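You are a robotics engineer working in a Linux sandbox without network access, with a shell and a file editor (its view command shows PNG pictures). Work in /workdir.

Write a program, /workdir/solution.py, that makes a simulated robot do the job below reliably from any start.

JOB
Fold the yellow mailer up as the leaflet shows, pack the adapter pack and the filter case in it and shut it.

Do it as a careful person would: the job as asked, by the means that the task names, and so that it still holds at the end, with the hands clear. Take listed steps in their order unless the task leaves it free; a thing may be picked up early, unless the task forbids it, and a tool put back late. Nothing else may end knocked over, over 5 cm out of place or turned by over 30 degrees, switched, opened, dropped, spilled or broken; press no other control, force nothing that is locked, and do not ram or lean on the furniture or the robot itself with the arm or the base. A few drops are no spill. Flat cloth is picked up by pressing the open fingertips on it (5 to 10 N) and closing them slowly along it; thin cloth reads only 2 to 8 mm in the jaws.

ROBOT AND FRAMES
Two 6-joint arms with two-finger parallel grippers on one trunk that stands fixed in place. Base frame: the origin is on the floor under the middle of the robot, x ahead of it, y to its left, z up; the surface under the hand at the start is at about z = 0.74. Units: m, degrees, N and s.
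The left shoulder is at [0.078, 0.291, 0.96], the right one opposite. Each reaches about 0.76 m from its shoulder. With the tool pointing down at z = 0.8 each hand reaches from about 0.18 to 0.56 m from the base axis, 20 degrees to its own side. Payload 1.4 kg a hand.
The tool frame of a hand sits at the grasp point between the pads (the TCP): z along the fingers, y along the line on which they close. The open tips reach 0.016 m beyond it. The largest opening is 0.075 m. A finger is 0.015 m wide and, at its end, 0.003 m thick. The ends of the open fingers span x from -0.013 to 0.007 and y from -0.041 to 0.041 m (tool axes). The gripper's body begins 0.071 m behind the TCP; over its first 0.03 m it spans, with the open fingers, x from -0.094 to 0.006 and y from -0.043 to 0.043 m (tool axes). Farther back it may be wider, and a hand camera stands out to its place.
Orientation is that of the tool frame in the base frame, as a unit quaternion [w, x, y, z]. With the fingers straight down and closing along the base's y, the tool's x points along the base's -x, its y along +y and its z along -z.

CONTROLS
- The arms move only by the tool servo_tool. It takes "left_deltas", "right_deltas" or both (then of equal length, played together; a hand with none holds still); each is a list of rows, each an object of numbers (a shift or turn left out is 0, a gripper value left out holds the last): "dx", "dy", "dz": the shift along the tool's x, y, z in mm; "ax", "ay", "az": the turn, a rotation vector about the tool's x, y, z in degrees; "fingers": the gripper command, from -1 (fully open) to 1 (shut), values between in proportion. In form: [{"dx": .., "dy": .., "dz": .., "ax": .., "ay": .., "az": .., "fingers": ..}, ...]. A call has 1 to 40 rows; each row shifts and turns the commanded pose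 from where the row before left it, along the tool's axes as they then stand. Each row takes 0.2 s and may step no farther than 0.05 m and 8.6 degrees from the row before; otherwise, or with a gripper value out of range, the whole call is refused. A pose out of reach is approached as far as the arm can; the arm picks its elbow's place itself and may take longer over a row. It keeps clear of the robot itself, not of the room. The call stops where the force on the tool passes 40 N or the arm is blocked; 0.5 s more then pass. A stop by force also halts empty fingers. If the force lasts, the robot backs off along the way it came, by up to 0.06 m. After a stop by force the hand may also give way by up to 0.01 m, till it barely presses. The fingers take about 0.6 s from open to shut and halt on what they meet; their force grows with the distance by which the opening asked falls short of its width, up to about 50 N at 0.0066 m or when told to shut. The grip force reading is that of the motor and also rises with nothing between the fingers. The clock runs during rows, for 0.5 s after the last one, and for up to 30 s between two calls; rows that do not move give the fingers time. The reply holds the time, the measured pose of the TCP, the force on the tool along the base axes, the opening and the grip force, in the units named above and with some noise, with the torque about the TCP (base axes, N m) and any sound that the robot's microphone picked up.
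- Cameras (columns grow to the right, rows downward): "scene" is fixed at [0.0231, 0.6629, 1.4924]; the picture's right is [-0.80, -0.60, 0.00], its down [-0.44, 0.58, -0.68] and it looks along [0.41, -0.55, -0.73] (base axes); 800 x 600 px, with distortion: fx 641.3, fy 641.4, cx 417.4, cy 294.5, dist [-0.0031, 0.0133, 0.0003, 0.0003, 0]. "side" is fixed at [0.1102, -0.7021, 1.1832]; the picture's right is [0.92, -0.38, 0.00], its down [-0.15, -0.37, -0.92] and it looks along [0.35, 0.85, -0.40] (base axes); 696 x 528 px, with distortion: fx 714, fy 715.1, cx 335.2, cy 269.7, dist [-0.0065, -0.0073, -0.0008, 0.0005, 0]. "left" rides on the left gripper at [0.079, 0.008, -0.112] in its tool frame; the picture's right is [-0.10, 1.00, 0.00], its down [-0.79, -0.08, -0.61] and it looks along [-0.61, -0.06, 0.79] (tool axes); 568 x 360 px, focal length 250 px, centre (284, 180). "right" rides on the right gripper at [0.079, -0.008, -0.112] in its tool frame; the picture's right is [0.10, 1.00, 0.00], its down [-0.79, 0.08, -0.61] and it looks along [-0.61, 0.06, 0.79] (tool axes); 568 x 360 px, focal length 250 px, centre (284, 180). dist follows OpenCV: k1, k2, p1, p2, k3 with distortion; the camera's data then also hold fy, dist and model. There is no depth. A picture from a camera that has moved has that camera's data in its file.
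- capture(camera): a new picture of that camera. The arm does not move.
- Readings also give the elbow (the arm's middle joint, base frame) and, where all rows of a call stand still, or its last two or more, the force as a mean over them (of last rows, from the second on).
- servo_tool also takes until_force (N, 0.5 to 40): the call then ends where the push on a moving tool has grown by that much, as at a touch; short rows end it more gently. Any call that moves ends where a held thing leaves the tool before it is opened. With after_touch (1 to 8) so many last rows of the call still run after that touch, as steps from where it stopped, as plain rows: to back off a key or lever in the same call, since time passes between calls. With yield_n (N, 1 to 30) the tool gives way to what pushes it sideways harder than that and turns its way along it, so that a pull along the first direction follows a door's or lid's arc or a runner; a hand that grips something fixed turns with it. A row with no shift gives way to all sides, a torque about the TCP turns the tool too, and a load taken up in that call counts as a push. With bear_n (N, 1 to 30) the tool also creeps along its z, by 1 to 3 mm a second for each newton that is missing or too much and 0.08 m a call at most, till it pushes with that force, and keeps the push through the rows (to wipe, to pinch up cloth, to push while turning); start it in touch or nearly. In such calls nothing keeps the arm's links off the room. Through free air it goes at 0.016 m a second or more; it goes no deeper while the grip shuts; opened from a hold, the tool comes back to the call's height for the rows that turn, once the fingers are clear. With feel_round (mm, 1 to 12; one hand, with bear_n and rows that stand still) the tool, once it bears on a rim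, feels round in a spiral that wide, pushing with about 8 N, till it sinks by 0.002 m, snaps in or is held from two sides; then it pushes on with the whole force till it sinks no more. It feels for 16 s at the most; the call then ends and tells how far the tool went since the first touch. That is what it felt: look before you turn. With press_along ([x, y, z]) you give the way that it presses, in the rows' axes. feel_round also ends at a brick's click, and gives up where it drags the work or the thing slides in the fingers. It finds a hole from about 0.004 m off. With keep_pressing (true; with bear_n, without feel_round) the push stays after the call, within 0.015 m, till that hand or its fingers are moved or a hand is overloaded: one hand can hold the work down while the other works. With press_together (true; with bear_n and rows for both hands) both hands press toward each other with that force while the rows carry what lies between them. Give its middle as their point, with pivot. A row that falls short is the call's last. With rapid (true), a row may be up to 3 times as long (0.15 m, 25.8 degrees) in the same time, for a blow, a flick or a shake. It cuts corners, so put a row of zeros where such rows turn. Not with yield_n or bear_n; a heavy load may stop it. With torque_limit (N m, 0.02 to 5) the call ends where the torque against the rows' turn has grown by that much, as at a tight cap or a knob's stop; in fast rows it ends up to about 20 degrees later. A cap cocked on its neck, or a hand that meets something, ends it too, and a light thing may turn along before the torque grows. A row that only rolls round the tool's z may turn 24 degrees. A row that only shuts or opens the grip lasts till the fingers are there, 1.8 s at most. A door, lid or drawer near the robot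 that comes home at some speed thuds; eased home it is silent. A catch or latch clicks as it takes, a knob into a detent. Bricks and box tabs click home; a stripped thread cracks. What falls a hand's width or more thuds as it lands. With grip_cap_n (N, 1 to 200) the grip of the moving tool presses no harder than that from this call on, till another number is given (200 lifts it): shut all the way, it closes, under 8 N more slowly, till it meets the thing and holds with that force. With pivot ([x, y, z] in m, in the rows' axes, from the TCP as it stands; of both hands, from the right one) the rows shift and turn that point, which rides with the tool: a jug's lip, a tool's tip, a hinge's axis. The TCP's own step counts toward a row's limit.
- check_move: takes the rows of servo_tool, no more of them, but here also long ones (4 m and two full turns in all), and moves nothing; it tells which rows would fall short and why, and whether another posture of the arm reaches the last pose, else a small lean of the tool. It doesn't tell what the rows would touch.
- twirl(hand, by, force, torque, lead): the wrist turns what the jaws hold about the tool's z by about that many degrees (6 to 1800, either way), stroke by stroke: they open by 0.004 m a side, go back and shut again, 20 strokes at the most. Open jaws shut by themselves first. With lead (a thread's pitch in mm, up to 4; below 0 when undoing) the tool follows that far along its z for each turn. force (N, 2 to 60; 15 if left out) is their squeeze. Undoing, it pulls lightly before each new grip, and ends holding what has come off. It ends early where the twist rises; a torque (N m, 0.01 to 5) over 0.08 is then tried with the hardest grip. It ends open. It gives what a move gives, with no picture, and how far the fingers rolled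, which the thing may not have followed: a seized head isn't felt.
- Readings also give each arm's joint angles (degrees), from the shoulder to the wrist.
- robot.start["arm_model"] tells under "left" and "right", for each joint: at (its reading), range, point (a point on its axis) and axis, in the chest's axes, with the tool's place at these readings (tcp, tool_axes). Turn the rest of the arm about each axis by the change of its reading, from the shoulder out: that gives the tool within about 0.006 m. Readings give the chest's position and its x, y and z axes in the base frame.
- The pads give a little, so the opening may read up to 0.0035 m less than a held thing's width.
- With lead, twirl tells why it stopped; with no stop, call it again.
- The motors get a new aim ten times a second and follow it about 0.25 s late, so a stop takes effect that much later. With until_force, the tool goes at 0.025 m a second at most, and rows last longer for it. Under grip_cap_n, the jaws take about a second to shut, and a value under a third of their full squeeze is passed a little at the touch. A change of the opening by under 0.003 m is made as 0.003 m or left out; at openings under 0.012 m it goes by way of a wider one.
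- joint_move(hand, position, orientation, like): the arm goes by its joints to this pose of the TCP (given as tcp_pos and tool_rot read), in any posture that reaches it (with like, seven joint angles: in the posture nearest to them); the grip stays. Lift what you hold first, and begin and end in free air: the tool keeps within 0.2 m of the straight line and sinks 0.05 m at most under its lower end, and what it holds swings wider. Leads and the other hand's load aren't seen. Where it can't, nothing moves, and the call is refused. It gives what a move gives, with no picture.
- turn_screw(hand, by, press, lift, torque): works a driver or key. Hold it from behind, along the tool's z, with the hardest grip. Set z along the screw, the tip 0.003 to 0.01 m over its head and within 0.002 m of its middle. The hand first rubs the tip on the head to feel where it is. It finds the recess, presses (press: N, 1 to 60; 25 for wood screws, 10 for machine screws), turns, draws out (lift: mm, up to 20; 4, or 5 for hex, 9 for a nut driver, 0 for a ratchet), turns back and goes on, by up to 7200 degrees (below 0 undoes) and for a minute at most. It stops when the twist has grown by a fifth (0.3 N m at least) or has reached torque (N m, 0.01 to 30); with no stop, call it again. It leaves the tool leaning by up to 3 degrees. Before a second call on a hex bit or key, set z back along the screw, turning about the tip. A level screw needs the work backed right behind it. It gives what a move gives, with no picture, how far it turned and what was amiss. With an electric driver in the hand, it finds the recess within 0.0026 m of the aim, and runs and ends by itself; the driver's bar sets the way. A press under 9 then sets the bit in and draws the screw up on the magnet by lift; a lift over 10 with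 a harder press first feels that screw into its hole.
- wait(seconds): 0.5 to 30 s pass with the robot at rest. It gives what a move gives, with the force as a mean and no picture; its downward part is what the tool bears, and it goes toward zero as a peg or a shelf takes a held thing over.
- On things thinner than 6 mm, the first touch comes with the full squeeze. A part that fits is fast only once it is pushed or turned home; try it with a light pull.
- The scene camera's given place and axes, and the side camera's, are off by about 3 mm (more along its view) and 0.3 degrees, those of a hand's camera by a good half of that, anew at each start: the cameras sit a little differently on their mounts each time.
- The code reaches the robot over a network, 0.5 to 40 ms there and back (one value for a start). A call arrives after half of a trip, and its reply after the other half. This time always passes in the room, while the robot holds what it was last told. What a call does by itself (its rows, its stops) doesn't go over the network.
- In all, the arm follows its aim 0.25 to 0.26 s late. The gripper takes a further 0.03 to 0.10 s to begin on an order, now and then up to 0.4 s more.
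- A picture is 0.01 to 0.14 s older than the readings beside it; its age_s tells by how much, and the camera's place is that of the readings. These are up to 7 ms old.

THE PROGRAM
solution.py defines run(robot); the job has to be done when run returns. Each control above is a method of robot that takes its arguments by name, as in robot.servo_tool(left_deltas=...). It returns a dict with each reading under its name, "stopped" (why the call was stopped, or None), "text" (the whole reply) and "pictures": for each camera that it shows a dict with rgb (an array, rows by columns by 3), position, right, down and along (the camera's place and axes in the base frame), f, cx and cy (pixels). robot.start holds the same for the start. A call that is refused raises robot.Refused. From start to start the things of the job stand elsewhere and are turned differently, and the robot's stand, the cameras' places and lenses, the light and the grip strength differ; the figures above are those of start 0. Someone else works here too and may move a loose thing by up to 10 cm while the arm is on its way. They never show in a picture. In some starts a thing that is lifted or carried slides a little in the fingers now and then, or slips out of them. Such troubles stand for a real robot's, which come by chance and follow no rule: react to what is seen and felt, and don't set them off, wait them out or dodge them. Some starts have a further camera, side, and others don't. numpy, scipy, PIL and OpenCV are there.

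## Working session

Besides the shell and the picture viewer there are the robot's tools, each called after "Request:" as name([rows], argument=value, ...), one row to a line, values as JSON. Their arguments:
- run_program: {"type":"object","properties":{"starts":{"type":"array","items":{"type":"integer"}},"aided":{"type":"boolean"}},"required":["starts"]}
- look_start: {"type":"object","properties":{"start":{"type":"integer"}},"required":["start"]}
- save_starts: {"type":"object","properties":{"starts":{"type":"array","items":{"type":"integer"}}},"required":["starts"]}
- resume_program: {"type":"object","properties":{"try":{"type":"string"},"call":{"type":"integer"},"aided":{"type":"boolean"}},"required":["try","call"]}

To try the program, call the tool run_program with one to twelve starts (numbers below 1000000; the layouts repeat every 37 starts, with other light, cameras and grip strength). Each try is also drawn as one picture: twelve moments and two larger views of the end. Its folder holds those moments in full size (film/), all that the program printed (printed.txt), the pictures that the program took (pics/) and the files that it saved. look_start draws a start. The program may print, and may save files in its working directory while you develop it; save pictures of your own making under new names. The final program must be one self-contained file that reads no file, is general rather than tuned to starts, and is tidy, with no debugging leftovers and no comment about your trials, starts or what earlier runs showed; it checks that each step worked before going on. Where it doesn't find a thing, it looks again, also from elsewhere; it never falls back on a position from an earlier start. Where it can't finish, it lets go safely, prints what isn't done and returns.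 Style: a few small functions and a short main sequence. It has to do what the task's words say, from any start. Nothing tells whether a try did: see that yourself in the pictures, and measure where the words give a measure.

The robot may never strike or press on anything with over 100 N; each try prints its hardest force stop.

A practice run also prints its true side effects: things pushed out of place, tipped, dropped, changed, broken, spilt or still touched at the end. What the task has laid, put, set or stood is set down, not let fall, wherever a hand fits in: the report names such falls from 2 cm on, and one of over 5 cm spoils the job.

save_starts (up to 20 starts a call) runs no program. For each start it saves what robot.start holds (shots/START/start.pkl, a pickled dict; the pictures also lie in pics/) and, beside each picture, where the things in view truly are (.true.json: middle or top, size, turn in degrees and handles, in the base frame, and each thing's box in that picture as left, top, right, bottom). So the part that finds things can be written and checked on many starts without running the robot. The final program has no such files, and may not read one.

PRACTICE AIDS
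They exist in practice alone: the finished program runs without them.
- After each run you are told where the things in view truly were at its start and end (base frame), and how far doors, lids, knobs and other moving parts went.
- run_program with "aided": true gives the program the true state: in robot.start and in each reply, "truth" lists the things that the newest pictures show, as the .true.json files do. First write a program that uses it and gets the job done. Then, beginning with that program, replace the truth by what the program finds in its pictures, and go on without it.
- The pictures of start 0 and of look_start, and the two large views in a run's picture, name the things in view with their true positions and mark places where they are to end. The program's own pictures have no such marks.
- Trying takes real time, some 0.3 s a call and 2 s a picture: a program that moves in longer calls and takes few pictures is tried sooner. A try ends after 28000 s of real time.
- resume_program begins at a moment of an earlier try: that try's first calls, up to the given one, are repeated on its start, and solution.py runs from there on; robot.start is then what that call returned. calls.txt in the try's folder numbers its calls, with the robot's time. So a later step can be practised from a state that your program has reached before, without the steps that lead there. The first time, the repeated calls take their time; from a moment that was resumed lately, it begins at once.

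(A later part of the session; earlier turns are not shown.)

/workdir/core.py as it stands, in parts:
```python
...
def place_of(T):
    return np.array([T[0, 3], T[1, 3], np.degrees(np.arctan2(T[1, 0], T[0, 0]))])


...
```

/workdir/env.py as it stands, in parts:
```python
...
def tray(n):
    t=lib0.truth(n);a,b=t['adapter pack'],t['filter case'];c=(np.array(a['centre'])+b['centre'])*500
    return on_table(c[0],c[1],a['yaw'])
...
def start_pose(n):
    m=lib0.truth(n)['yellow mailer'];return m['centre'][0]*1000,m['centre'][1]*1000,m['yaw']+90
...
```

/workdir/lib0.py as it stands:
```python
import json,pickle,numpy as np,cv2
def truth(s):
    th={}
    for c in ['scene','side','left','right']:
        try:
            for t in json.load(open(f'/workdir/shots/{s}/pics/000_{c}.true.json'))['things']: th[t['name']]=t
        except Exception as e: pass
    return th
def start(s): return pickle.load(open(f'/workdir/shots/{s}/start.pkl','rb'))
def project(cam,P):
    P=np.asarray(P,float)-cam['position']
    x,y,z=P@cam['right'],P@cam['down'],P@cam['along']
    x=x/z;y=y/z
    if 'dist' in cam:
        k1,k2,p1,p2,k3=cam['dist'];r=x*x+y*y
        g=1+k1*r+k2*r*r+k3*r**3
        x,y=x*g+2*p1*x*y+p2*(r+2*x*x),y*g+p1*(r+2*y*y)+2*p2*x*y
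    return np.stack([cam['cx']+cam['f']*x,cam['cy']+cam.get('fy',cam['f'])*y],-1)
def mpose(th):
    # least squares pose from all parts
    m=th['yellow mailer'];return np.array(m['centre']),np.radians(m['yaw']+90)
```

View /workdir/start0/pics/000_scene.png

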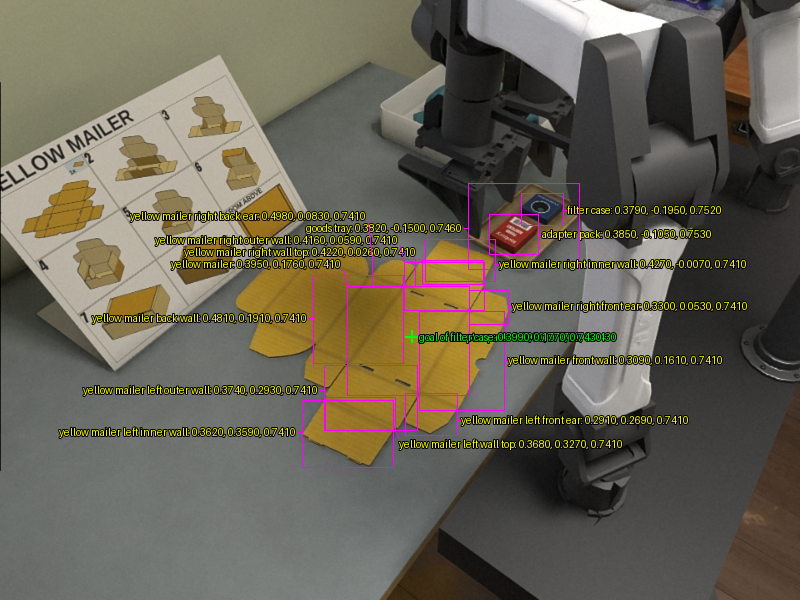

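```bash
cd /workdir; ls runs | tail -5; ls runs/068_start0 runs/068_start0/film; cat runs/068_start0/printed.txt | tail -60; cat shots/0/pics/000_scene.true.json | head -c 2500; ls shots/0/pics; python - <<'E'
import lib0
for n in range(37):
    s=lib0.start(n);p=s['pictures']
    print(n,list(p),[ (k,p[k]['position'],p[k]['rgb'].shape[:2],round(p[k]['f'])) for k in p if k in('scene','side')])
E
```

```text
064_start0
065_start0
066_start0
067_start0
068_start0
runs/068_start0:
calls.txt
film
film.png
pic168.pkl
pic169.pkl
pic181.pkl
pic182.pkl
pic198.pkl
pic199.pkl
pics
printed.txt
solution.py

runs/068_start0/film:
00_334s.png
01_353s.png
02_353s.png
03_373s.png
04_393s.png
05_393s.png
06_416s.png
07_416s.png
08_441s.png
09_465s.png
10_465s.png
11_465s.png
resumed at tuck 159
161 llw 45 l [ 48.8 110.3 128.3] off [ 7.5  2.5 -4. ] w0 F[5.4, 3.2, -1.2] lid=-4 tf=76 llw=20 rlw=0 M [393, 138, 742] 13.0 0
162 llw 154 l [ 46.7  44.1 130.9] off [-5.3  0.2 -2.3] w0 F[-2.1, 0.3, 0.0] lid=-2 tf=77 llw=151 rlw=0 M [398, 141, 746] 10.0 3
164 off l [ 32.4 149.6 133.3] off [-0.1 -0.4  0.1] w0 F[-3.7, -3.0, 0.5] lid=-2 tf=77 llw=90 rlw=0 M [398, 138, 744] 11.0 2
166 off r [ 42.8 131.7 178.6] off [ 0.   1.7 -3. ] w30 F[1.0, 1.6, -1.5] lid=-1 tf=67 llw=90 rlw=0 M [398, 139, 741] 10.0 0
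169 survey 0.47 [398.9 133.2   9.1] [398. 139.  10.] lid=-2/-1 llw=90/90 rlw=-1/0 tf=74/67
MARK wing1 call 169 t=379.8
171 held l [ 34.8   9.5 182. ] off [ 2.  -0.5  1.3] w2 F[0.6, -0.7, 0.0] lid=-0 tf=71 llw=90 rlw=0 M [399, 139, 741] 10.0 0
172 pushed l [ 51.7  10.9 181.1] off [10.5 -6.5 24.9] w2 F[0.3, -1.6, 3.2] lid=-2 tf=73 llw=90 rlw=0 M [397, 139, 746] 10.0 5
174 rlw 45 r [ 47.6 111.1 128.2] off [ 6.4  3.4 -3.9] w0 F[8.9, 0.0, -1.1] lid=-6 tf=75 llw=90 rlw=38 M [397, 139, 743] 9.0 2
175 rlw 154 r [ 46.7  44.8 131.2] off [-5.5  1.4 -2.9] w0 F[-6.5, -3.5, 0.1] lid=-3 tf=74 llw=90 rlw=152 M [397, 140, 746] 10.0 4
177 off r [ 31.9 151.  130.6] off [-0.7  1.  -2.6] w0 F[-2.5, 0.3, 0.3] lid=-3 tf=74 llw=90 rlw=91 M [398, 140, 745] 10.0 4
182 survey 0.46 [397.7 134.6   9.5] [397. 140.  10.] lid=-2/-1 llw=88/90 rlw=90/91 tf=76/67
MARK wing2 call 182 t=412.8
183 near r [ 73.7 110.2  45.5] off [-0.3  0.2 -0.5] w0 F[-1.4, -0.9, -0.7] lid=-1 tf=67 llw=90 rlw=91 M [400, 137, 741] 8.0 0
184 ready r [65.6 60.7 45.3] off [ 0.6  0.7 -0.7] w0 F[-8.9, -2.6, 2.3] lid=-1 tf=67 llw=90 rlw=91 M [400, 137, 741] 8.0 0
185 open l [ 26.6 -44.7 162.9] off [-3.8 -0.1  1.5] w48 F[-6.1, 2.8, 1.9] lid=0 tf=111 llw=90 rlw=91 M [400, 137, 742] 8.0 0
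186 (0, 113, 3, 0.5) l [ 27.8 -44.8 160.4] off [-1.6 -0.5  0.5] w29 F[3.0, -2.0, 3.4] lid=4 tf=118 llw=90 rlw=91 M [400, 137, 741] 8.0 0
187 (30, 113, 3, 1.2) l [-11.2 -44.1 136.8] off [ 6.  -0.3  3.5] w29 F[2.2, -1.8, 4.3] lid=26 tf=119 llw=90 rlw=91 M [400, 137, 741] 8.0 0
188 (45, 113, 3, 1.5) l [-28.3 -43.7 115.3] off [4.5 0.4 3. ] w30 F[1.7, -3.4, 2.6] lid=43 tf=118 llw=90 rlw=91 M [401, 137, 741] 8.0 0
189 (60, 114, 3, 2) l [-39.4 -43.5  90.1] off [2.7 0.8 2.4] w31 F[-1.3, -0.4, 3.5] lid=60 tf=114 llw=90 rlw=91 M [402, 138, 741] 9.0 0
190 (71, 113, 3, 2.5) l [-45.  -43.8  69.6] off [0.3 0.6 1.2] w36 F[-3.4, -0.9, 3.6] lid=72 tf=106 llw=90 rlw=91 M [403, 138, 741] 9.0 0
191 77 l [-22.4 -41.3  79.9] off [4.6 0.3 2.7] w33 F[-1.5, 3.1, 2.1] lid=79 tf=99 llw=90 rlw=90 M [403, 137, 741] 9.0 0
192 83 l [-22.  -42.2  71.8] off [ 6.2 -0.7  2.1] w43 F[-1.6, 1.0, 1.6] lid=85 tf=94 llw=90 rlw=90 M [402, 137, 741] 9.0 0
193 90 l [-20.7 -42.5  63. ] off [ 6.8 -0.8  2.9] w55 F[-0.4, 1.1, 4.6] lid=91 tf=88 llw=90 rlw=90 M [402, 137, 741] 9.0 0
194 90 l [-21.  -42.1  61.9] off [ 9.7 -3.   4.6] w55 F[-4.1, 3.3, 10.0] lid=91 tf=88 llw=90 rlw=90 M [402, 137, 741] 9.0 0
196 off l [-49.8 -43.2 141.9] off [ 1.   1.5 -2.9] w55 F[-2.7, 1.3, -1.6] lid=91 tf=88 llw=90 rlw=90 M [402, 137, 741] 9.0 0
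199 survey 0.52 [402.3 131.3   8.2] [402. 137.   9.] lid=93/91
200 end  lid=91 tf=88 llw=90 rlw=90 M [402, 137, 741] 9.0 0
MARK close call 200 t=465.3
{"time_s": 0.0, "things": [{"name": "yellow mailer", "centre": [0.395, 0.176, 0.741], "size": [0.176, 0.113, 0.003], "yaw": -80.0, "tilt": 0, "foot_top_z": [0.74, 0.743], "box": [347, 286, 469, 395]}, {"name": "adapter pack", "centre": [0.385, -0.105, 0.753], "size": [0.052, 0.072, 0.018], "yaw": -3.0, "tilt": 0, "foot_top_z": [0.744, 0.762], "box": [489, 214, 538, 254]}, {"name": "yellow mailer inside", "top": [0.399, 0.177, 0.743], "size": [0.132, 0.086], "yaw": -80.0}, {"name": "filter case", "centre": [0.379, -0.195, 0.752], "size": [0.056, 0.056, 0.017], "yaw": -3.0, "tilt": 0, "foot_top_z": [0.744, 0.761], "box": [521, 193, 563, 225]}, {"name": "goods tray", "centre": [0.382, -0.15, 0.746], "size": [0.12, 0.2, 0.013], "yaw": -3.0, "tilt": 0, "foot_top_z": [0.74, 0.753], "box": [468, 183, 579, 269]}, {"name": "yellow mailer right inner wall", "centre": [0.427, -0.007, 0.741], "handles": [[0.431, -0.029, 0.741]], "moves": "turns", "axis": [-0.98, -0.18, 0.0], "pivot": [0.422, 0.023, 0.741], "now": 0.0, "shut_open": [90.0, 0.0], "box": [425, 239, 495, 281]}, {"name": "yellow mailer right front ear", "centre": [0.33, 0.053, 0.741], "handles": [[0.337, 0.034, 0.741]], "moves": "turns", "axis": [-0.98, -0.18, 0.0], "pivot": [0.323, 0.077, 0.741], "now": -0.0, "shut_open": [90.0, 0.0], "box": [469, 290, 508, 324]}, {"name": "yellow mailer right wall top", "centre": [0.422, 0.026, 0.741], "moves": "turns", "axis": [-0.98, -0.18, 0.0], "pivot": [0.421, 0.029, 0.741], "now": 0.0, "shut_open": [90.0, 0.0], "box": [422, 260, 483, 284]}, {"name": "yellow mailer right outer wall", "centre": [0.416, 0.059, 0.741], "moves": "turns",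 "axis": [-0.98, -0.18, 0.0], "pivot": [0.41, 0.089, 0.741], "now": -0.0, "shut_open": [90.0, 0.0], "box": [404, 262, 484, 310]}, {"name": "yellow mailer front wall", "centre": [0.309, 0.161, 0.741], "moves": "turns", "axis": [-0.18, 0.98, 0.0], "pivot": [0.339, 0.166, 0.741], "now": 0.0, "shut_open": [90.0, 0.0], "box": [419, 311, 504, 410]}, {"name": "yellow mailer left front ear", "centre": [0.291, 0.269, 0.741], "handles": [[0.292, 0.289, 0.741]], "moves": "turns", "axis": [0.98, 0.18, 0.0], "pivot": [0.293, 0.244, 0.741], "now": -0.0, "shut_open": [90.0, 0.0], "box": [405, 393, 457, 435]}, {"name": "yellow mailer left outer wall", "centre": [0.374, 0.293, 0.741], "moves": "turns", "axis": [0.98, 0.18, 0.0], "pivot": [0.379, 0.263, 0.741], "now": -0.0, "shut_open": [90.0, 0.0], "box": [324, 365, 417, 430]}, {"name": "yellow mailer rig000_left.json
000_left.png
000_left.true.json
000_right.json
000_right.png
000_right.true.json
000_scene.json
000_scene.png
000_scene.true.json
000_side.json
000_side.png
000_side.true.json
0 ['scene', 'right', 'left', 'side'] [('scene', array([0.0231, 0.6629, 1.4924]), (600, 800), 641), ('side', array([ 0.1102, -0.7021,  1.1832]), (528, 696), 714)]
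1 ['scene', 'right', 'left', 'side'] [('scene', array([0.0412, 0.6531, 1.4802]), (600, 800), 748), ('side', array([0.0913, 1.2337, 1.1317]), (528, 696), 714)]
2 ['scene', 'right', 'left', 'side'] [('scene', array([ 0.3743, -0.785 ,  1.5311]), (600, 800), 836), ('side', array([0.2036, 0.8947, 1.0634]), (528, 696), 693)]
3 ['scene', 'right', 'left', 'side'] [('scene', array([ 0.5406, -0.7813,  1.482 ]), (600, 800), 836), ('side', array([0.7037, 1.3712, 1.3517]), (528, 696), 714)]
4 ['scene', 'right', 'left', 'side'] [('scene', array([-0.1257,  0.8386,  1.6466]), (600, 800), 836), ('side', array([0.1547, 0.8073, 1.1163]), (528, 696), 714)]
5 ['scene', 'right', 'left', 'side'] [('scene', array([-0.1497,  0.6101,  1.9009]), (600, 800), 836), ('side', array([0.2239, 0.9013, 1.2761]), (528, 696), 629)]
6 ['scene', 'right', 'left', 'side'] [('scene', array([9.0000e-04, 7.1550e-01, 1.4483e+00]), (600, 800), 657), ('side', array([ 0.761 , -0.8538,  1.0857]), (528, 696), 698)]
7 ['scene', 'right', 'left', 'side'] [('scene', array([0.4975, 0.7629, 1.5693]), (600, 800), 607), ('side', array([0.1515, 1.246 , 1.3731]), (528, 696), 714)]
8 ['scene', 'right', 'left', 'side'] [('scene', array([ 0.3575, -1.0101,  1.6737]), (600, 800), 836), ('side', array([ 0.2602, -0.8901,  1.0576]), (528, 696), 610)]
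9 ['scene', 'right', 'left', 'side'] [('scene', array([-0.0119,  0.6642,  1.4428]), (600, 800), 648), ('side', array([ 0.0483, -0.8437,  1.2045]), (528, 696), 714)]
10 ['scene', 'right', 'left', 'side'] [('scene', array([-0.023 ,  0.7426,  1.3517]), (600, 800), 639), ('side', array([ 0.0856, -0.7538,  1.0929]), (528, 696), 714)]
11 ['scene', 'right', 'left', 'side'] [('scene', array([0.3764, 0.6275, 1.4557]), (600, 800), 666), ('side', array([0.0693, 1.1108, 1.1045]), (528, 696), 714)]
12 ['scene', 'right', 'left', 'side'] [('scene', array([0.5517, 0.8072, 1.3537]), (600, 800), 836), ('side', array([ 0.108 , -0.8358,  1.0995]), (528, 696), 713)]
13 ['scene', 'right', 'left', 'side'] [('scene', array([0.3162, 0.6188, 1.6119]), (600, 800), 711), ('side', array([0.0741, 1.1455, 1.3669]), (528, 696), 714)]
14 ['scene', 'right', 'left', 'side'] [('scene', array([0.8056, 0.3709, 1.6001]), (600, 800), 580), ('side', array([ 0.3433, -1.2305,  1.2625]), (528, 696), 714)]
15 ['scene', 'right', 'left', 'side'] [('scene', array([ 0.4768, -1.0927,  1.7974]), (600, 800), 836), ('side', array([-0.1955,  0.6231,  1.0584]), (528, 696), 650)]
16 ['scene', 'right', 'left', 'side'] [('scene', array([0.081 , 0.6673, 1.5031]), (600, 800), 776), ('side', array([ 0.3636, -0.8813,  1.1173]), (528, 696), 572)]
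17 ['scene', 'right', 'left', 'side'] [('scene', array([-0.0034,  0.7287,  1.3855]), (600, 800), 662), ('side', array([0.3034, 1.2975, 1.1244]), (528, 696), 714)]
18 ['scene', 'right', 'left', 'side'] [('scene', array([ 0.2385, -0.5697,  1.6229]), (600, 800), 836), ('side', array([0.0711, 1.1197, 1.1618]), (528, 696), 714)]
19 ['scene', 'right', 'left', 'side'] [('scene', array([ 0.1974, -0.5581,  1.696 ]), (600, 800), 836), ('side', array([ 0.4023, -0.9733,  1.1631]), (528, 696), 702)]
20 ['scene', 'right', 'left', 'side'] [('scene', array([0.0538, 0.6185, 1.3884]), (600, 800), 708), ('side', array([ 0.1588, -0.948 ,  1.0962]), (528, 696), 714)]
21 ['scene', 'right', 'left', 'side'] [('scene', array([-0.4302, -0.7678,  2.223 ]), (600, 800), 836), ('side', array([-0.0638, -0.8654,  1.1035]), (528, 696), 714)]
22 ['scene', 'right', 'left', 'side'] [('scene', array([0.9149, 0.5784, 1.5476]), (600, 800), 655), ('side', array([-0.0299,  0.7948,  1.1536]), (528, 696), 714)]
23 ['scene', 'right', 'left', 'side'] [('scene', array([ 0.199 , -0.4996,  1.6685]), (600, 800), 801), ('side', array([0.1911, 0.7946, 1.2561]), (528, 696), 656)]
24 ['scene', 'right', 'left', 'side'] [('scene', array([ 0.1452, -0.4286,  1.6719]), (600, 800), 771), ('side', array([0.5452, 0.9963, 1.0621]), (528, 696), 596)]
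25 ['scene', 'right', 'left', 'side'] [('scene', array([-0.0404,  1.0183,  1.5256]), (600, 800), 836), ('side', array([0.5368, 0.8875, 1.2248]), (528, 696), 517)]
26 ['scene', 'right', 'left', 'side'] [('scene', array([0.4635, 0.6552, 1.7298]), (600, 800), 715), ('side', array([-0.0551,  1.2003,  1.3816]), (528, 696), 714)]
27 ['scene', 'right', 'left', 'side'] [('scene', array([-0.2615,  0.7341,  1.6881]), (600, 800), 836), ('side', array([ 0.0491, -0.763 ,  1.2546]), (528, 696), 659)]
28 ['scene', 'right', 'left', 'side'] [('scene', array([0.4732, 0.6784, 1.4217]), (600, 800), 647), ('side', array([-0.0231,  1.0167,  1.3562]), (528, 696), 714)]
29 ['scene', 'right', 'left', 'side'] [('scene', array([0.0319, 0.9551, 1.7692]), (600, 800), 836), ('side', array([0.1261, 0.9263, 1.1453]), (528, 696), 699)]
30 ['scene', 'right', 'left', 'side'] [('scene', array([0.0858, 0.6054, 1.482 ]), (600, 800), 732), ('side', array([ 0.1088, -1.1962,  1.2441]), (528, 696), 714)]
31 ['scene', 'right', 'left', 'side'] [('scene', array([0.0038, 1.0166, 1.7058]), (600, 800), 836), ('side', array([0.2025, 0.9736, 1.0743]), (528, 696), 708)]
32 ['scene', 'right', 'left', 'side'] [('scene', array([ 0.3251, -0.6743,  1.6269]), (600, 800), 836), ('side', array([-0.0964,  0.8038,  1.1113]), (528, 696), 714)]
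33 ['scene', 'right', 'left', 'side'] [('scene', array([ 0.607 , -0.816 ,  1.3912]), (600, 800), 752), ('side', array([0.1279, 1.1706, 1.3998]), (528, 696), 714)]
34 ['scene', 'right', 'left', 'side'] [('scene', array([ 0.2062, -0.6987,  1.6118]), (600, 800), 836), ('side', array([0.1092, 1.0115, 1.1709]), (528, 696), 714)]
35 ['scene', 'right', 'left', 'side'] [('scene', array([0.5397, 0.6735, 1.5775]), (600, 800), 757), ('side', array([-0.0091,  1.1002,  1.3305]), (528, 696), 714)]
36 ['scene', 'right', 'left', 'side'] [('scene', array([ 0.5378, -0.794 ,  1.4462]), (600, 800), 728), ('side', array([-0.2147,  1.0117,  1.3435]), (528, 696), 714)]
```

View /workdir/v/top0.png

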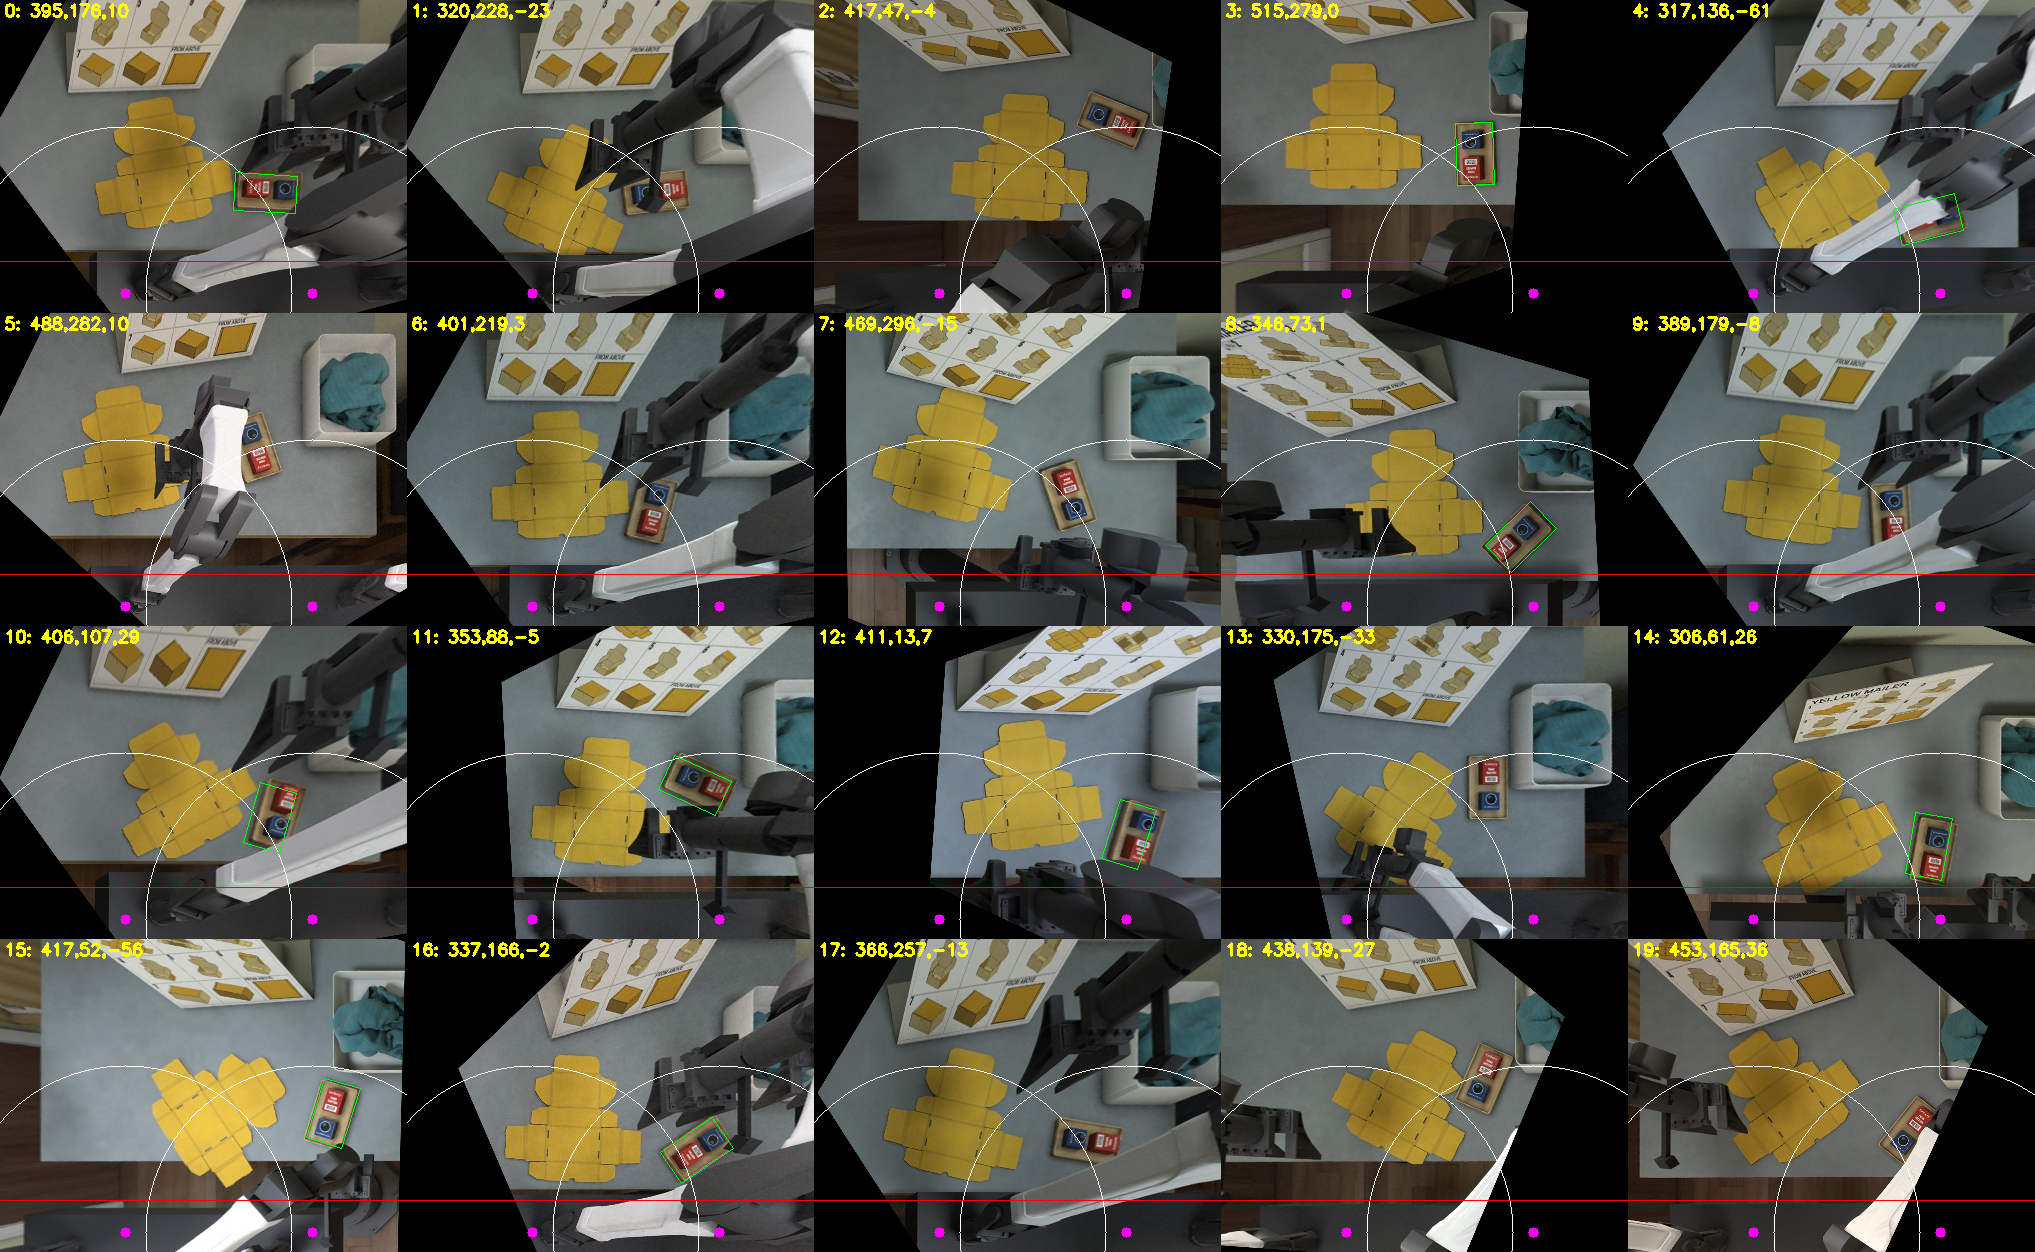

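View /workdir/v/top1.png

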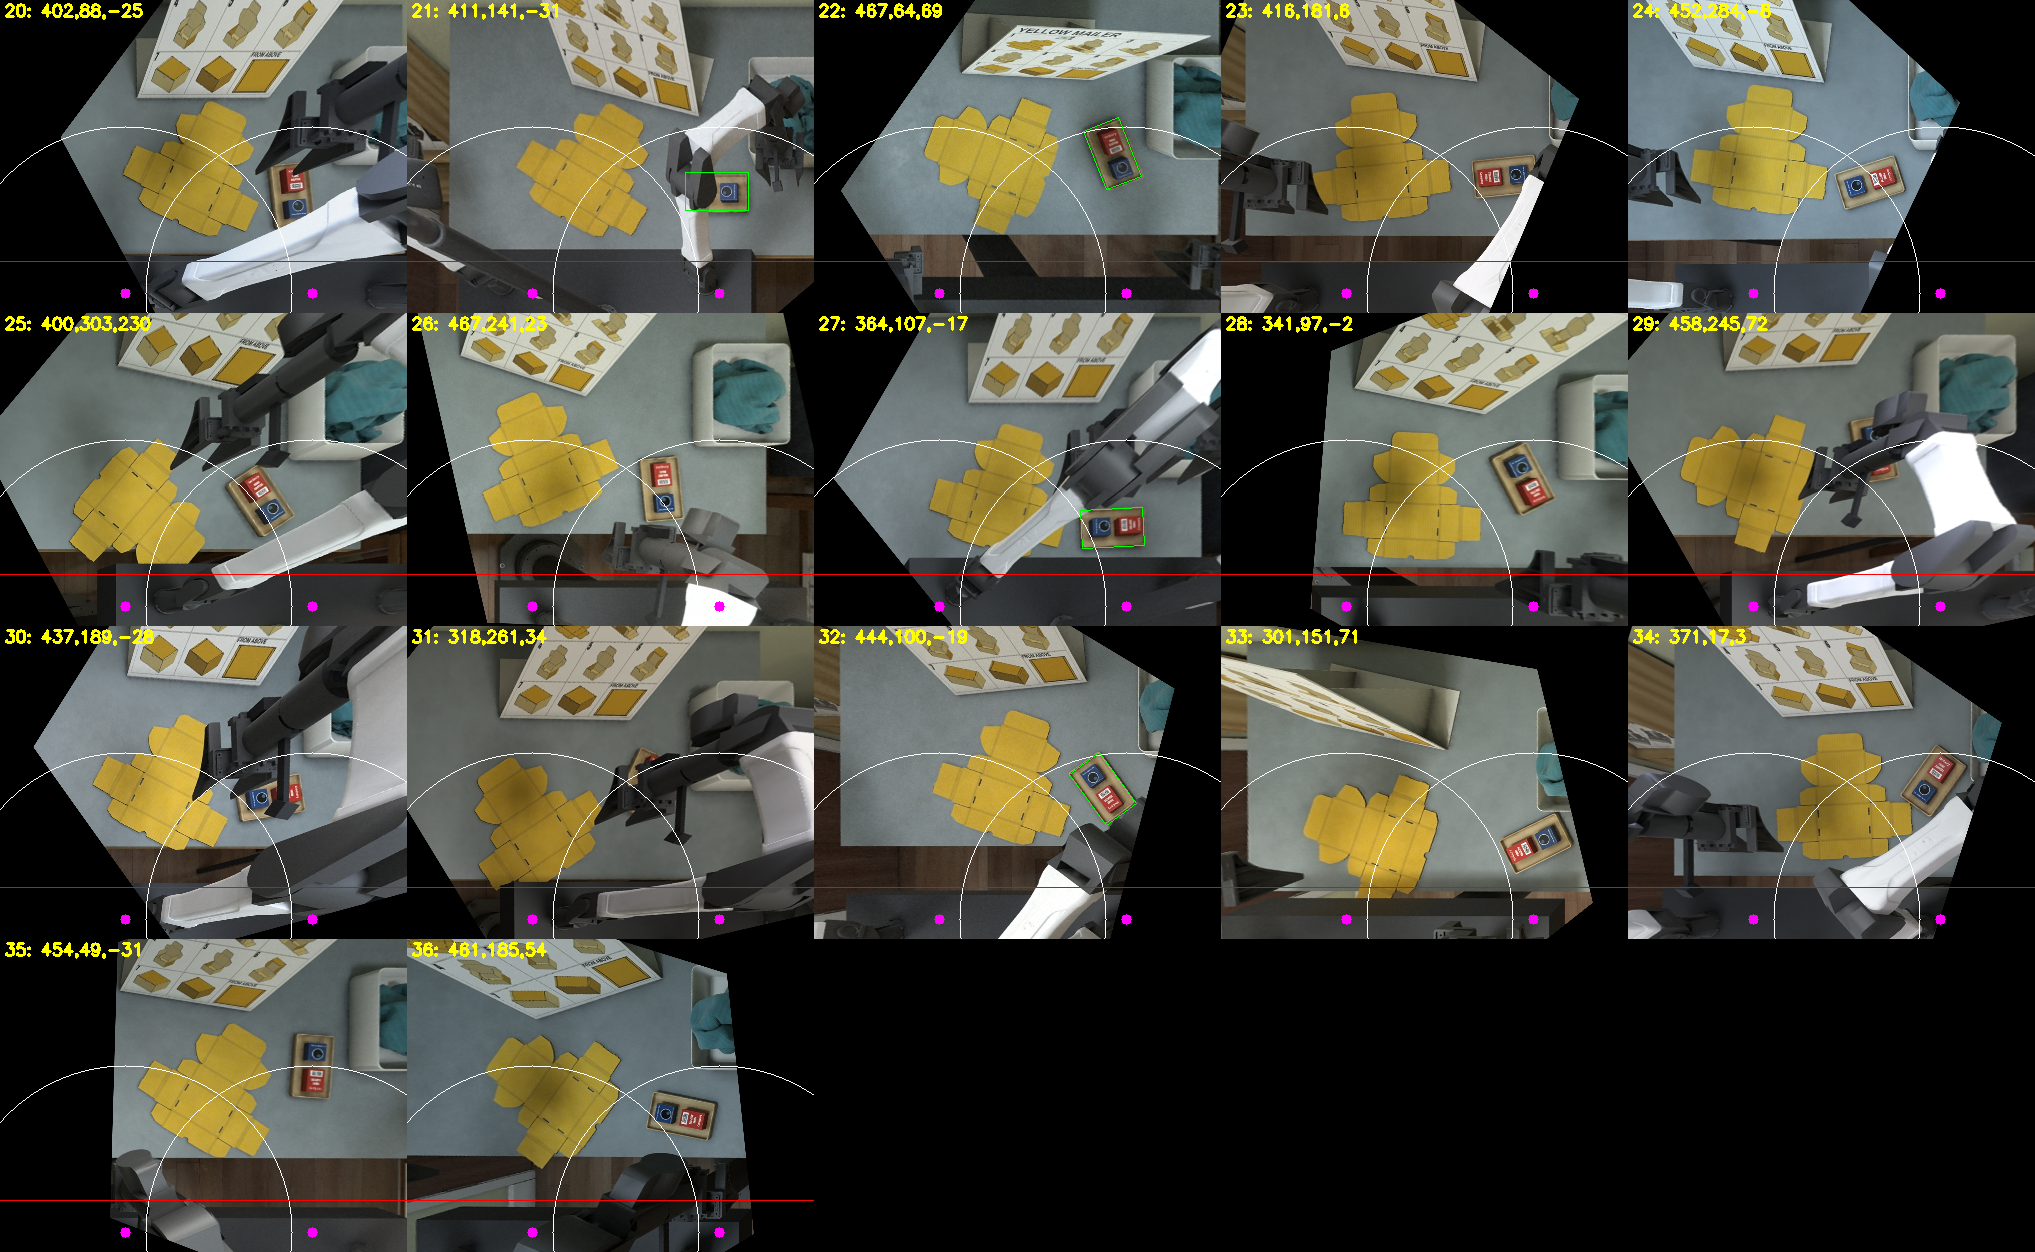

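```bash
cd /workdir; cat top.py; cat tab.py; python env.py; python - <<'E'
from env import *
for n in range(37):
    t=lib0.truth(n);s=lib0.start(n)
    print(n,np.round(start_pose(n)),place_of(tray(n)).round(),np.array(t['adapter pack']['centre'][:2])*1000,np.array(t['filter case']['centre'][:2])*1000,t['filter case']['yaw'],(np.array(s['left_tcp_pos'])*1000).round(),(np.array(s['right_tcp_pos'])*1000).round())
E
```

```text
import lib0,cv2,numpy as np,sys
S=3.2
def top(s):
    st=lib0.start(s);th=lib0.truth(s);out=None
    x,y=np.meshgrid(np.arange(1000,0,-S),np.arange(700,-600,-S),indexing='ij');P=np.stack([x,y,0*x+741],-1)/1000
    for c in('scene',):
        cam=st['pictures'][c];q=lib0.project(cam,P).astype(np.float32);im=cv2.remap(cam['rgb'][...,::-1].copy(),q[...,0],q[...,1],cv2.INTER_LINEAR)
    px=lambda x,y:(int((700-y)/S),int((1000-x)/S))
    for yy in(300,-300): cv2.circle(im,px(60,yy),int(535/S),(255,255,255),1);cv2.circle(im,px(60,yy),5,(255,0,255),-1)
    cv2.line(im,px(162,700),px(162,-600),(0,0,255),1)
    t=th.get('goods tray')
    if t: cv2.polylines(im,[np.array([px(*p) for p in cv2.boxPoints(((t['centre'][0]*1000,t['centre'][1]*1000),(t['size'][0]*1000,t['size'][1]*1000),t['yaw']))])],True,(0,255,0),1)
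    m=th['yellow mailer'];cv2.putText(im,f"{s}: {m['centre'][0]*1000:.0f},{m['centre'][1]*1000:.0f},{m['yaw']+90:.0f}",(4,16),0,.55,(0,255,255),2)
    return im
for k,r in enumerate((range(0,20),range(20,37))):
    I=[top(s) for s in r];I+=[0*I[0]]*(20-len(I))
    cv2.imwrite(f'v/top{k}.png',np.vstack([np.hstack(I[i:i+5]) for i in range(0,20,5)]))
import json,glob,pickle,numpy as np
names=set()
for s in range(37):
    th={}
    for c in ['scene','side','left','right']:
        try:
            for t in json.load(open(f'shots/{s}/pics/000_{c}.true.json'))['things']: th[t['name']]=t
        except Exception as e: pass
    d=pickle.load(open(f'shots/{s}/start.pkl','rb'))
    m=th['yellow mailer'];i=th['yellow mailer inside']
    names|=set(th)
    g=[(k[:4],v['centre'][:2],v['yaw']) for k,v in th.items() if 'mailer' not in k and 'size' in v]
    print(s,m['centre'],m['yaw'],len(d['pictures']),g, np.round(d['pictures']['scene']['position'],2), set([tuple(m['size'])]) if m['size']!=[0.176, 0.113, 0.003] else '')
print(names)
0 200 ymin [[180, 185, 185], [180, 185, 180], [180, 180, 170]] xmax [415, 415, 410, 410]
1 185 ymin [[245, 240, 245], [250, 250, 250], [250, 255, 205]] xmax [405, 405, 405, 400]
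2 296 ymin [[0, 0, 0], [0, 0, 0], [0, 0, 0]] xmax [495, 485, 480, 475]
3 344 ymin [[100, 165, 160], [175, 175, 175], [175, 175, 175]] xmax [500, 500, 500, 500]
4 150 ymin [[80, 85, 15], [55, 15, 15], [0, 0, 0]] xmax [370, 365, 365, 425]
5 283 ymin [[90, 60, 40], [140, 150, 145], [160, 160, 155]] xmax [500, 500, 500, 500]
6 194 ymin [[245, 240, 230], [230, 230, 215], [225, 220, 210]] xmax [420, 420, 420, 420]
7 248 ymin [[185, 185, 185], [205, 205, 200], [215, 210, 215]] xmax [420, 435, 445, 460]
8 146 ymin [[50, 15, 0], [0, 0, 0], [0, 0, 0]] xmax [360, 345, 330, 320]
9 194 ymin [[165, 165, 165], [165, 165, 170], [165, 170, 160]] xmax [410, 410, 415, 420]
10 248 ymin [[150, 150, 135], [140, 130, 120], [130, 120, 110]] xmax [485, 490, 495, 500]
11 197 ymin [[25, 15, 65], [65, 110, 110], [125, 120, 120]] xmax [440, 440, 445, 500]
12 197 ymin [[0, 0, 0], [0, 0, 0], [0, 0, 0]] xmax [420, 420, 420, 445]
13 197 ymin [[155, 150, 155], [155, 160, 155], [155, 160, 155]] xmax [410, 415, 415, 420]
14 146 ymin [[25, 25, 15], [15, 15, 0], [10, 0, 0]] xmax [335, 325, 385, 435]
15 290 ymin [[0, 0, 0], [0, 0, 0], [0, 0, 0]] xmax [480, 500, 500, 500]
16 200 ymin [[120, 115, 55], [80, 50, 40], [30, 10, 0]] xmax [400, 390, 380, 435]
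17 200 ymin [[180, 180, 175], [175, 170, 165], [170, 165, 115]] xmax [420, 410, 400, 390]
18 290 ymin [[85, 50, 100], [105, 165, 160], [175, 175, 175]] xmax [500, 495, 490, 480]
19 238 ymin [[130, 130, 120], [130, 105, 75], [105, 75, 50]] xmax [455, 435, 420, 405]
20 195 ymin [[65, 65, 65], [70, 70, 70], [75, 75, 75]] xmax [385, 390, 390, 395]
21 200 ymin [[35, 40, 40], [35, 40, 40], [35, 40, 35]] xmax [420, 435, 490, 500]
22 248 ymin [[0, 0, 0], [15, 15, 10], [25, 30, 25]] xmax [460, 465, 465, 500]
23 245 ymin [[110, 110, 110], [115, 115, 120], [120, 120, 120]] xmax [470, 480, 485, 490]
24 238 ymin [[250, 250, 250], [265, 265, 265], [270, 270, 265]] xmax [450, 455, 460, 465]
25 245 ymin [[180, 195, 195], [215, 210, 215], [215, 220, 210]] xmax [485, 495, 500, 500]
26 293 ymin [[175, 175, 180], [180, 180, 185], [185, 185, 185]] xmax [435, 450, 465, 485]
27 195 ymin [[75, 80, 80], [75, 50, 20], [20, 10, 15]] xmax [415, 415, 430, 480]
28 187 ymin [[5, 15, 15], [35, 40, 40], [55, 60, 55]] xmax [435, 445, 455, 465]
29 286 ymin [[115, 90, 160], [180, 180, 180], [195, 190, 195]] xmax [500, 500, 500, 500]
30 296 ymin [[170, 165, 170], [175, 175, 180], [185, 180, 185]] xmax [500, 500, 500, 500]
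31 187 ymin [[190, 250, 245], [265, 260, 265], [265, 270, 255]] xmax [405, 405, 405, 405]
32 296 ymin [[25, 30, 35], [55, 70, 75], [80, 95, 90]] xmax [495, 490, 485, 485]
33 148 ymin [[30, 25, 0], [0, 0, 0], [0, 0, 0]] xmax [350, 365, 380, 395]
34 200 ymin [[0, 15, 35], [55, 55, 55], [65, 60, 65]] xmax [415, 410, 420, 470]
35 300 ymin [[0, 0, 0], [0, 0, 0], [0, 0, 0]] xmax [500, 500, 500, 500]
36 300 ymin [[155, 150, 155], [155, 160, 155], [155, 155, 145]] xmax [485, 465, 455, 450]
0 [395. 176.  10.] [ 382. -150.   -3.] [ 385. -105.] [ 379. -195.] -3.0 [ 298.  149. 1018.] [323. -88. 953.]
1 [320. 228. -23.] [ 382.  -86. -173.] [ 388. -130.] [376. -41.] -173.0 [289. 271. 979.] [ 297. -399.  950.]
2 [417.  47.  -4.] [ 614. -256.  158.] [ 597. -298.] [ 631. -215.] 158.0 [283. 430. 977.] [ 235. -493.  991.]
3 [515. 279.   0.] [ 507. -114.   92.] [ 462. -115.] [ 552. -112.] 92.0 [268. 580. 953.] [ 293. -411.  952.]
4 [317. 136. -61.] [ 297. -261.   14.] [ 286. -217.] [ 308. -305.] 14.0 [314. 114. 997.] [ 356. -169.  954.]
5 [488. 282.  10.] [ 570. -104.  108.] [ 527. -118.] [612. -89.] 108.0 [309. 246. 979.] [ 294. -410. 1008.]
6 [401. 219.   3.] [370. -64.  76.] [326. -53.] [414. -75.] 76.0 [307. 248. 980.] [ 296. -404.  951.]
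7 [469. 296. -15.] [414. -97. -72.] [456. -83.] [ 371. -111.] -72.0 [ 279.  279. 1011.] [ 382. -436.  947.]
8 [346.  73.   1.] [ 283. -259.   44.] [ 252. -227.] [ 314. -291.] 44.0 [286. 422. 973.] [ 277. -187. 1012.]
9 [389. 179.  -8.] [ 350. -128.   93.] [ 305. -130.] [ 394. -126.] 93.0 [ 289.  169. 1000.] [ 281. -430.  976.]
10 [406. 107.  29.] [ 386. -164. -106.] [ 429. -177.] [ 343. -152.] -106.0 [349. 186. 954.] [ 361. -159.  954.]
11 [353.  88.  -5.] [ 490. -221.  155.] [ 471. -262.] [ 509. -180.] 155.0 [307. 133. 954.] [ 337. -206.  954.]
12 [411.  13.   7.] [ 333. -308.   73.] [ 290. -295.] [ 376. -321.] 73.0 [298. 396. 976.] [ 321. -324.  989.]
13 [330. 175. -33.] [ 481. -135.  -90.] [ 526. -135.] [ 436. -135.] -90.0 [228. 294. 797.] [ 352. -486.  952.]
14 [306.  61.  26.] [ 296. -263.   80.] [ 251. -255.] [ 340. -271.] 80.0 [268.  54. 954.] [ 310. -244.  954.]
15 [417.  52. -56.] [ 442. -366. -107.] [ 485. -379.] [ 399. -352.] -107.0 [296. 403. 951.] [ 259. -588.  955.]
16 [337. 166.  -2.] [ 324. -227.   34.] [ 298. -190.] [ 349. -264.] 34.0 [ 290.  167. 1019.] [ 357. -170.  953.]
17 [366. 257. -13.] [ 354. -158.  171.] [ 347. -202.] [ 362. -113.] 171.0 [324. 266. 998.] [ 293. -407.  953.]
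18 [438. 139. -27.] [ 556. -142. -113.] [ 598. -159.] [ 515. -124.] -113.0 [289. 167. 998.] [ 270. -453.  954.]
19 [453. 165.  36.] [ 387. -210. -129.] [ 422. -238.] [ 352. -181.] -129.0 [350. 181. 954.] [ 267. -456.  987.]
20 [402.  88. -25.] [ 376. -226.  -84.] [ 421. -221.] [ 331. -230.] -84.0 [321.  92. 975.] [ 245. -481. 1006.]
21 [411. 141. -31.] [ 388. -292.    0.] [ 388. -247.] [ 389. -337.] 0.0 [272. 444. 980.] [ 309. -548.  954.]
22 [467.  64.  69.] [ 509. -255.  -69.] [ 551. -239.] [ 466. -271.] -69.0 [353. 487. 953.] [ 369. -197.  954.]
23 [416. 181.   6.] [ 432. -214.    6.] [ 428. -169.] [ 437. -258.] 6.0 [289. 166. 999.] [ 271. -452.  996.]
24 [452. 284.  -8.] [ 420.  -73. -163.] [ 433. -116.] [407. -30.] -163.0 [316. 324. 953.] [ 301. -394.  951.]
25 [400. 303. 230.] [ 395. -117.  -56.] [432. -92.] [ 358. -142.] -56.0 [365. 336. 954.] [ 301. -390.  951.]
26 [467. 241.  23.] [ 438. -108.  -85.] [ 483. -104.] [ 394. -112.] -85.0 [ 278.  186. 1010.] [ 291. -415.  991.]
27 [364. 107. -17.] [ 312. -255. -177.] [ 314. -300.] [ 310. -210.] -177.0 [264.  72. 976.] [ 298. -152.  975.]
28 [341.  97.  -2.] [ 477. -244.  117.] [ 437. -265.] [ 517. -224.] 117.0 [ 257.   95. 1006.] [ 244. -481.  980.]
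29 [458. 245.  72.] [564. -81. 100.] [519. -89.] [608. -74.] 100.0 [336. 268. 954.] [ 293. -416.  952.]
30 [437. 189. -28.] [ 446. -152. -171.] [ 453. -196.] [ 438. -108.] -171.0 [ 323.  226. 1015.] [ 278. -436. 1009.]
31 [318. 261.  34.] [ 497.  -60. -115.] [538. -79.] [456. -41.] -115.0 [282. 278. 994.] [ 303. -390.  952.]
32 [444. 100. -19.] [ 480. -225.  126.] [ 443. -251.] [ 516. -199.] 126.0 [342. 507. 952.] [ 251. -477. 1022.]
33 [301. 151.  71.] [ 305. -313.   26.] [ 285. -273.] [ 325. -353.] 26.0 [318. 103. 954.] [ 241. -484. 1019.]
34 [371.  17.   3.] [ 500. -273. -126.] [ 537. -299.] [ 463. -247.] -126.0 [267.  57. 954.] [ 269. -581.  954.]
35 [454.  49. -31.] [ 589. -289.   86.] [ 544. -286.] [ 634. -292.] 86.0 [285. 426. 978.] [ 286. -567.  953.]
36 [461. 185.  54.] [ 429. -182.  169.] [ 420. -226.] [ 438. -137.] 169.0 [334. 212. 975.] [ 275. -446.  952.]
```

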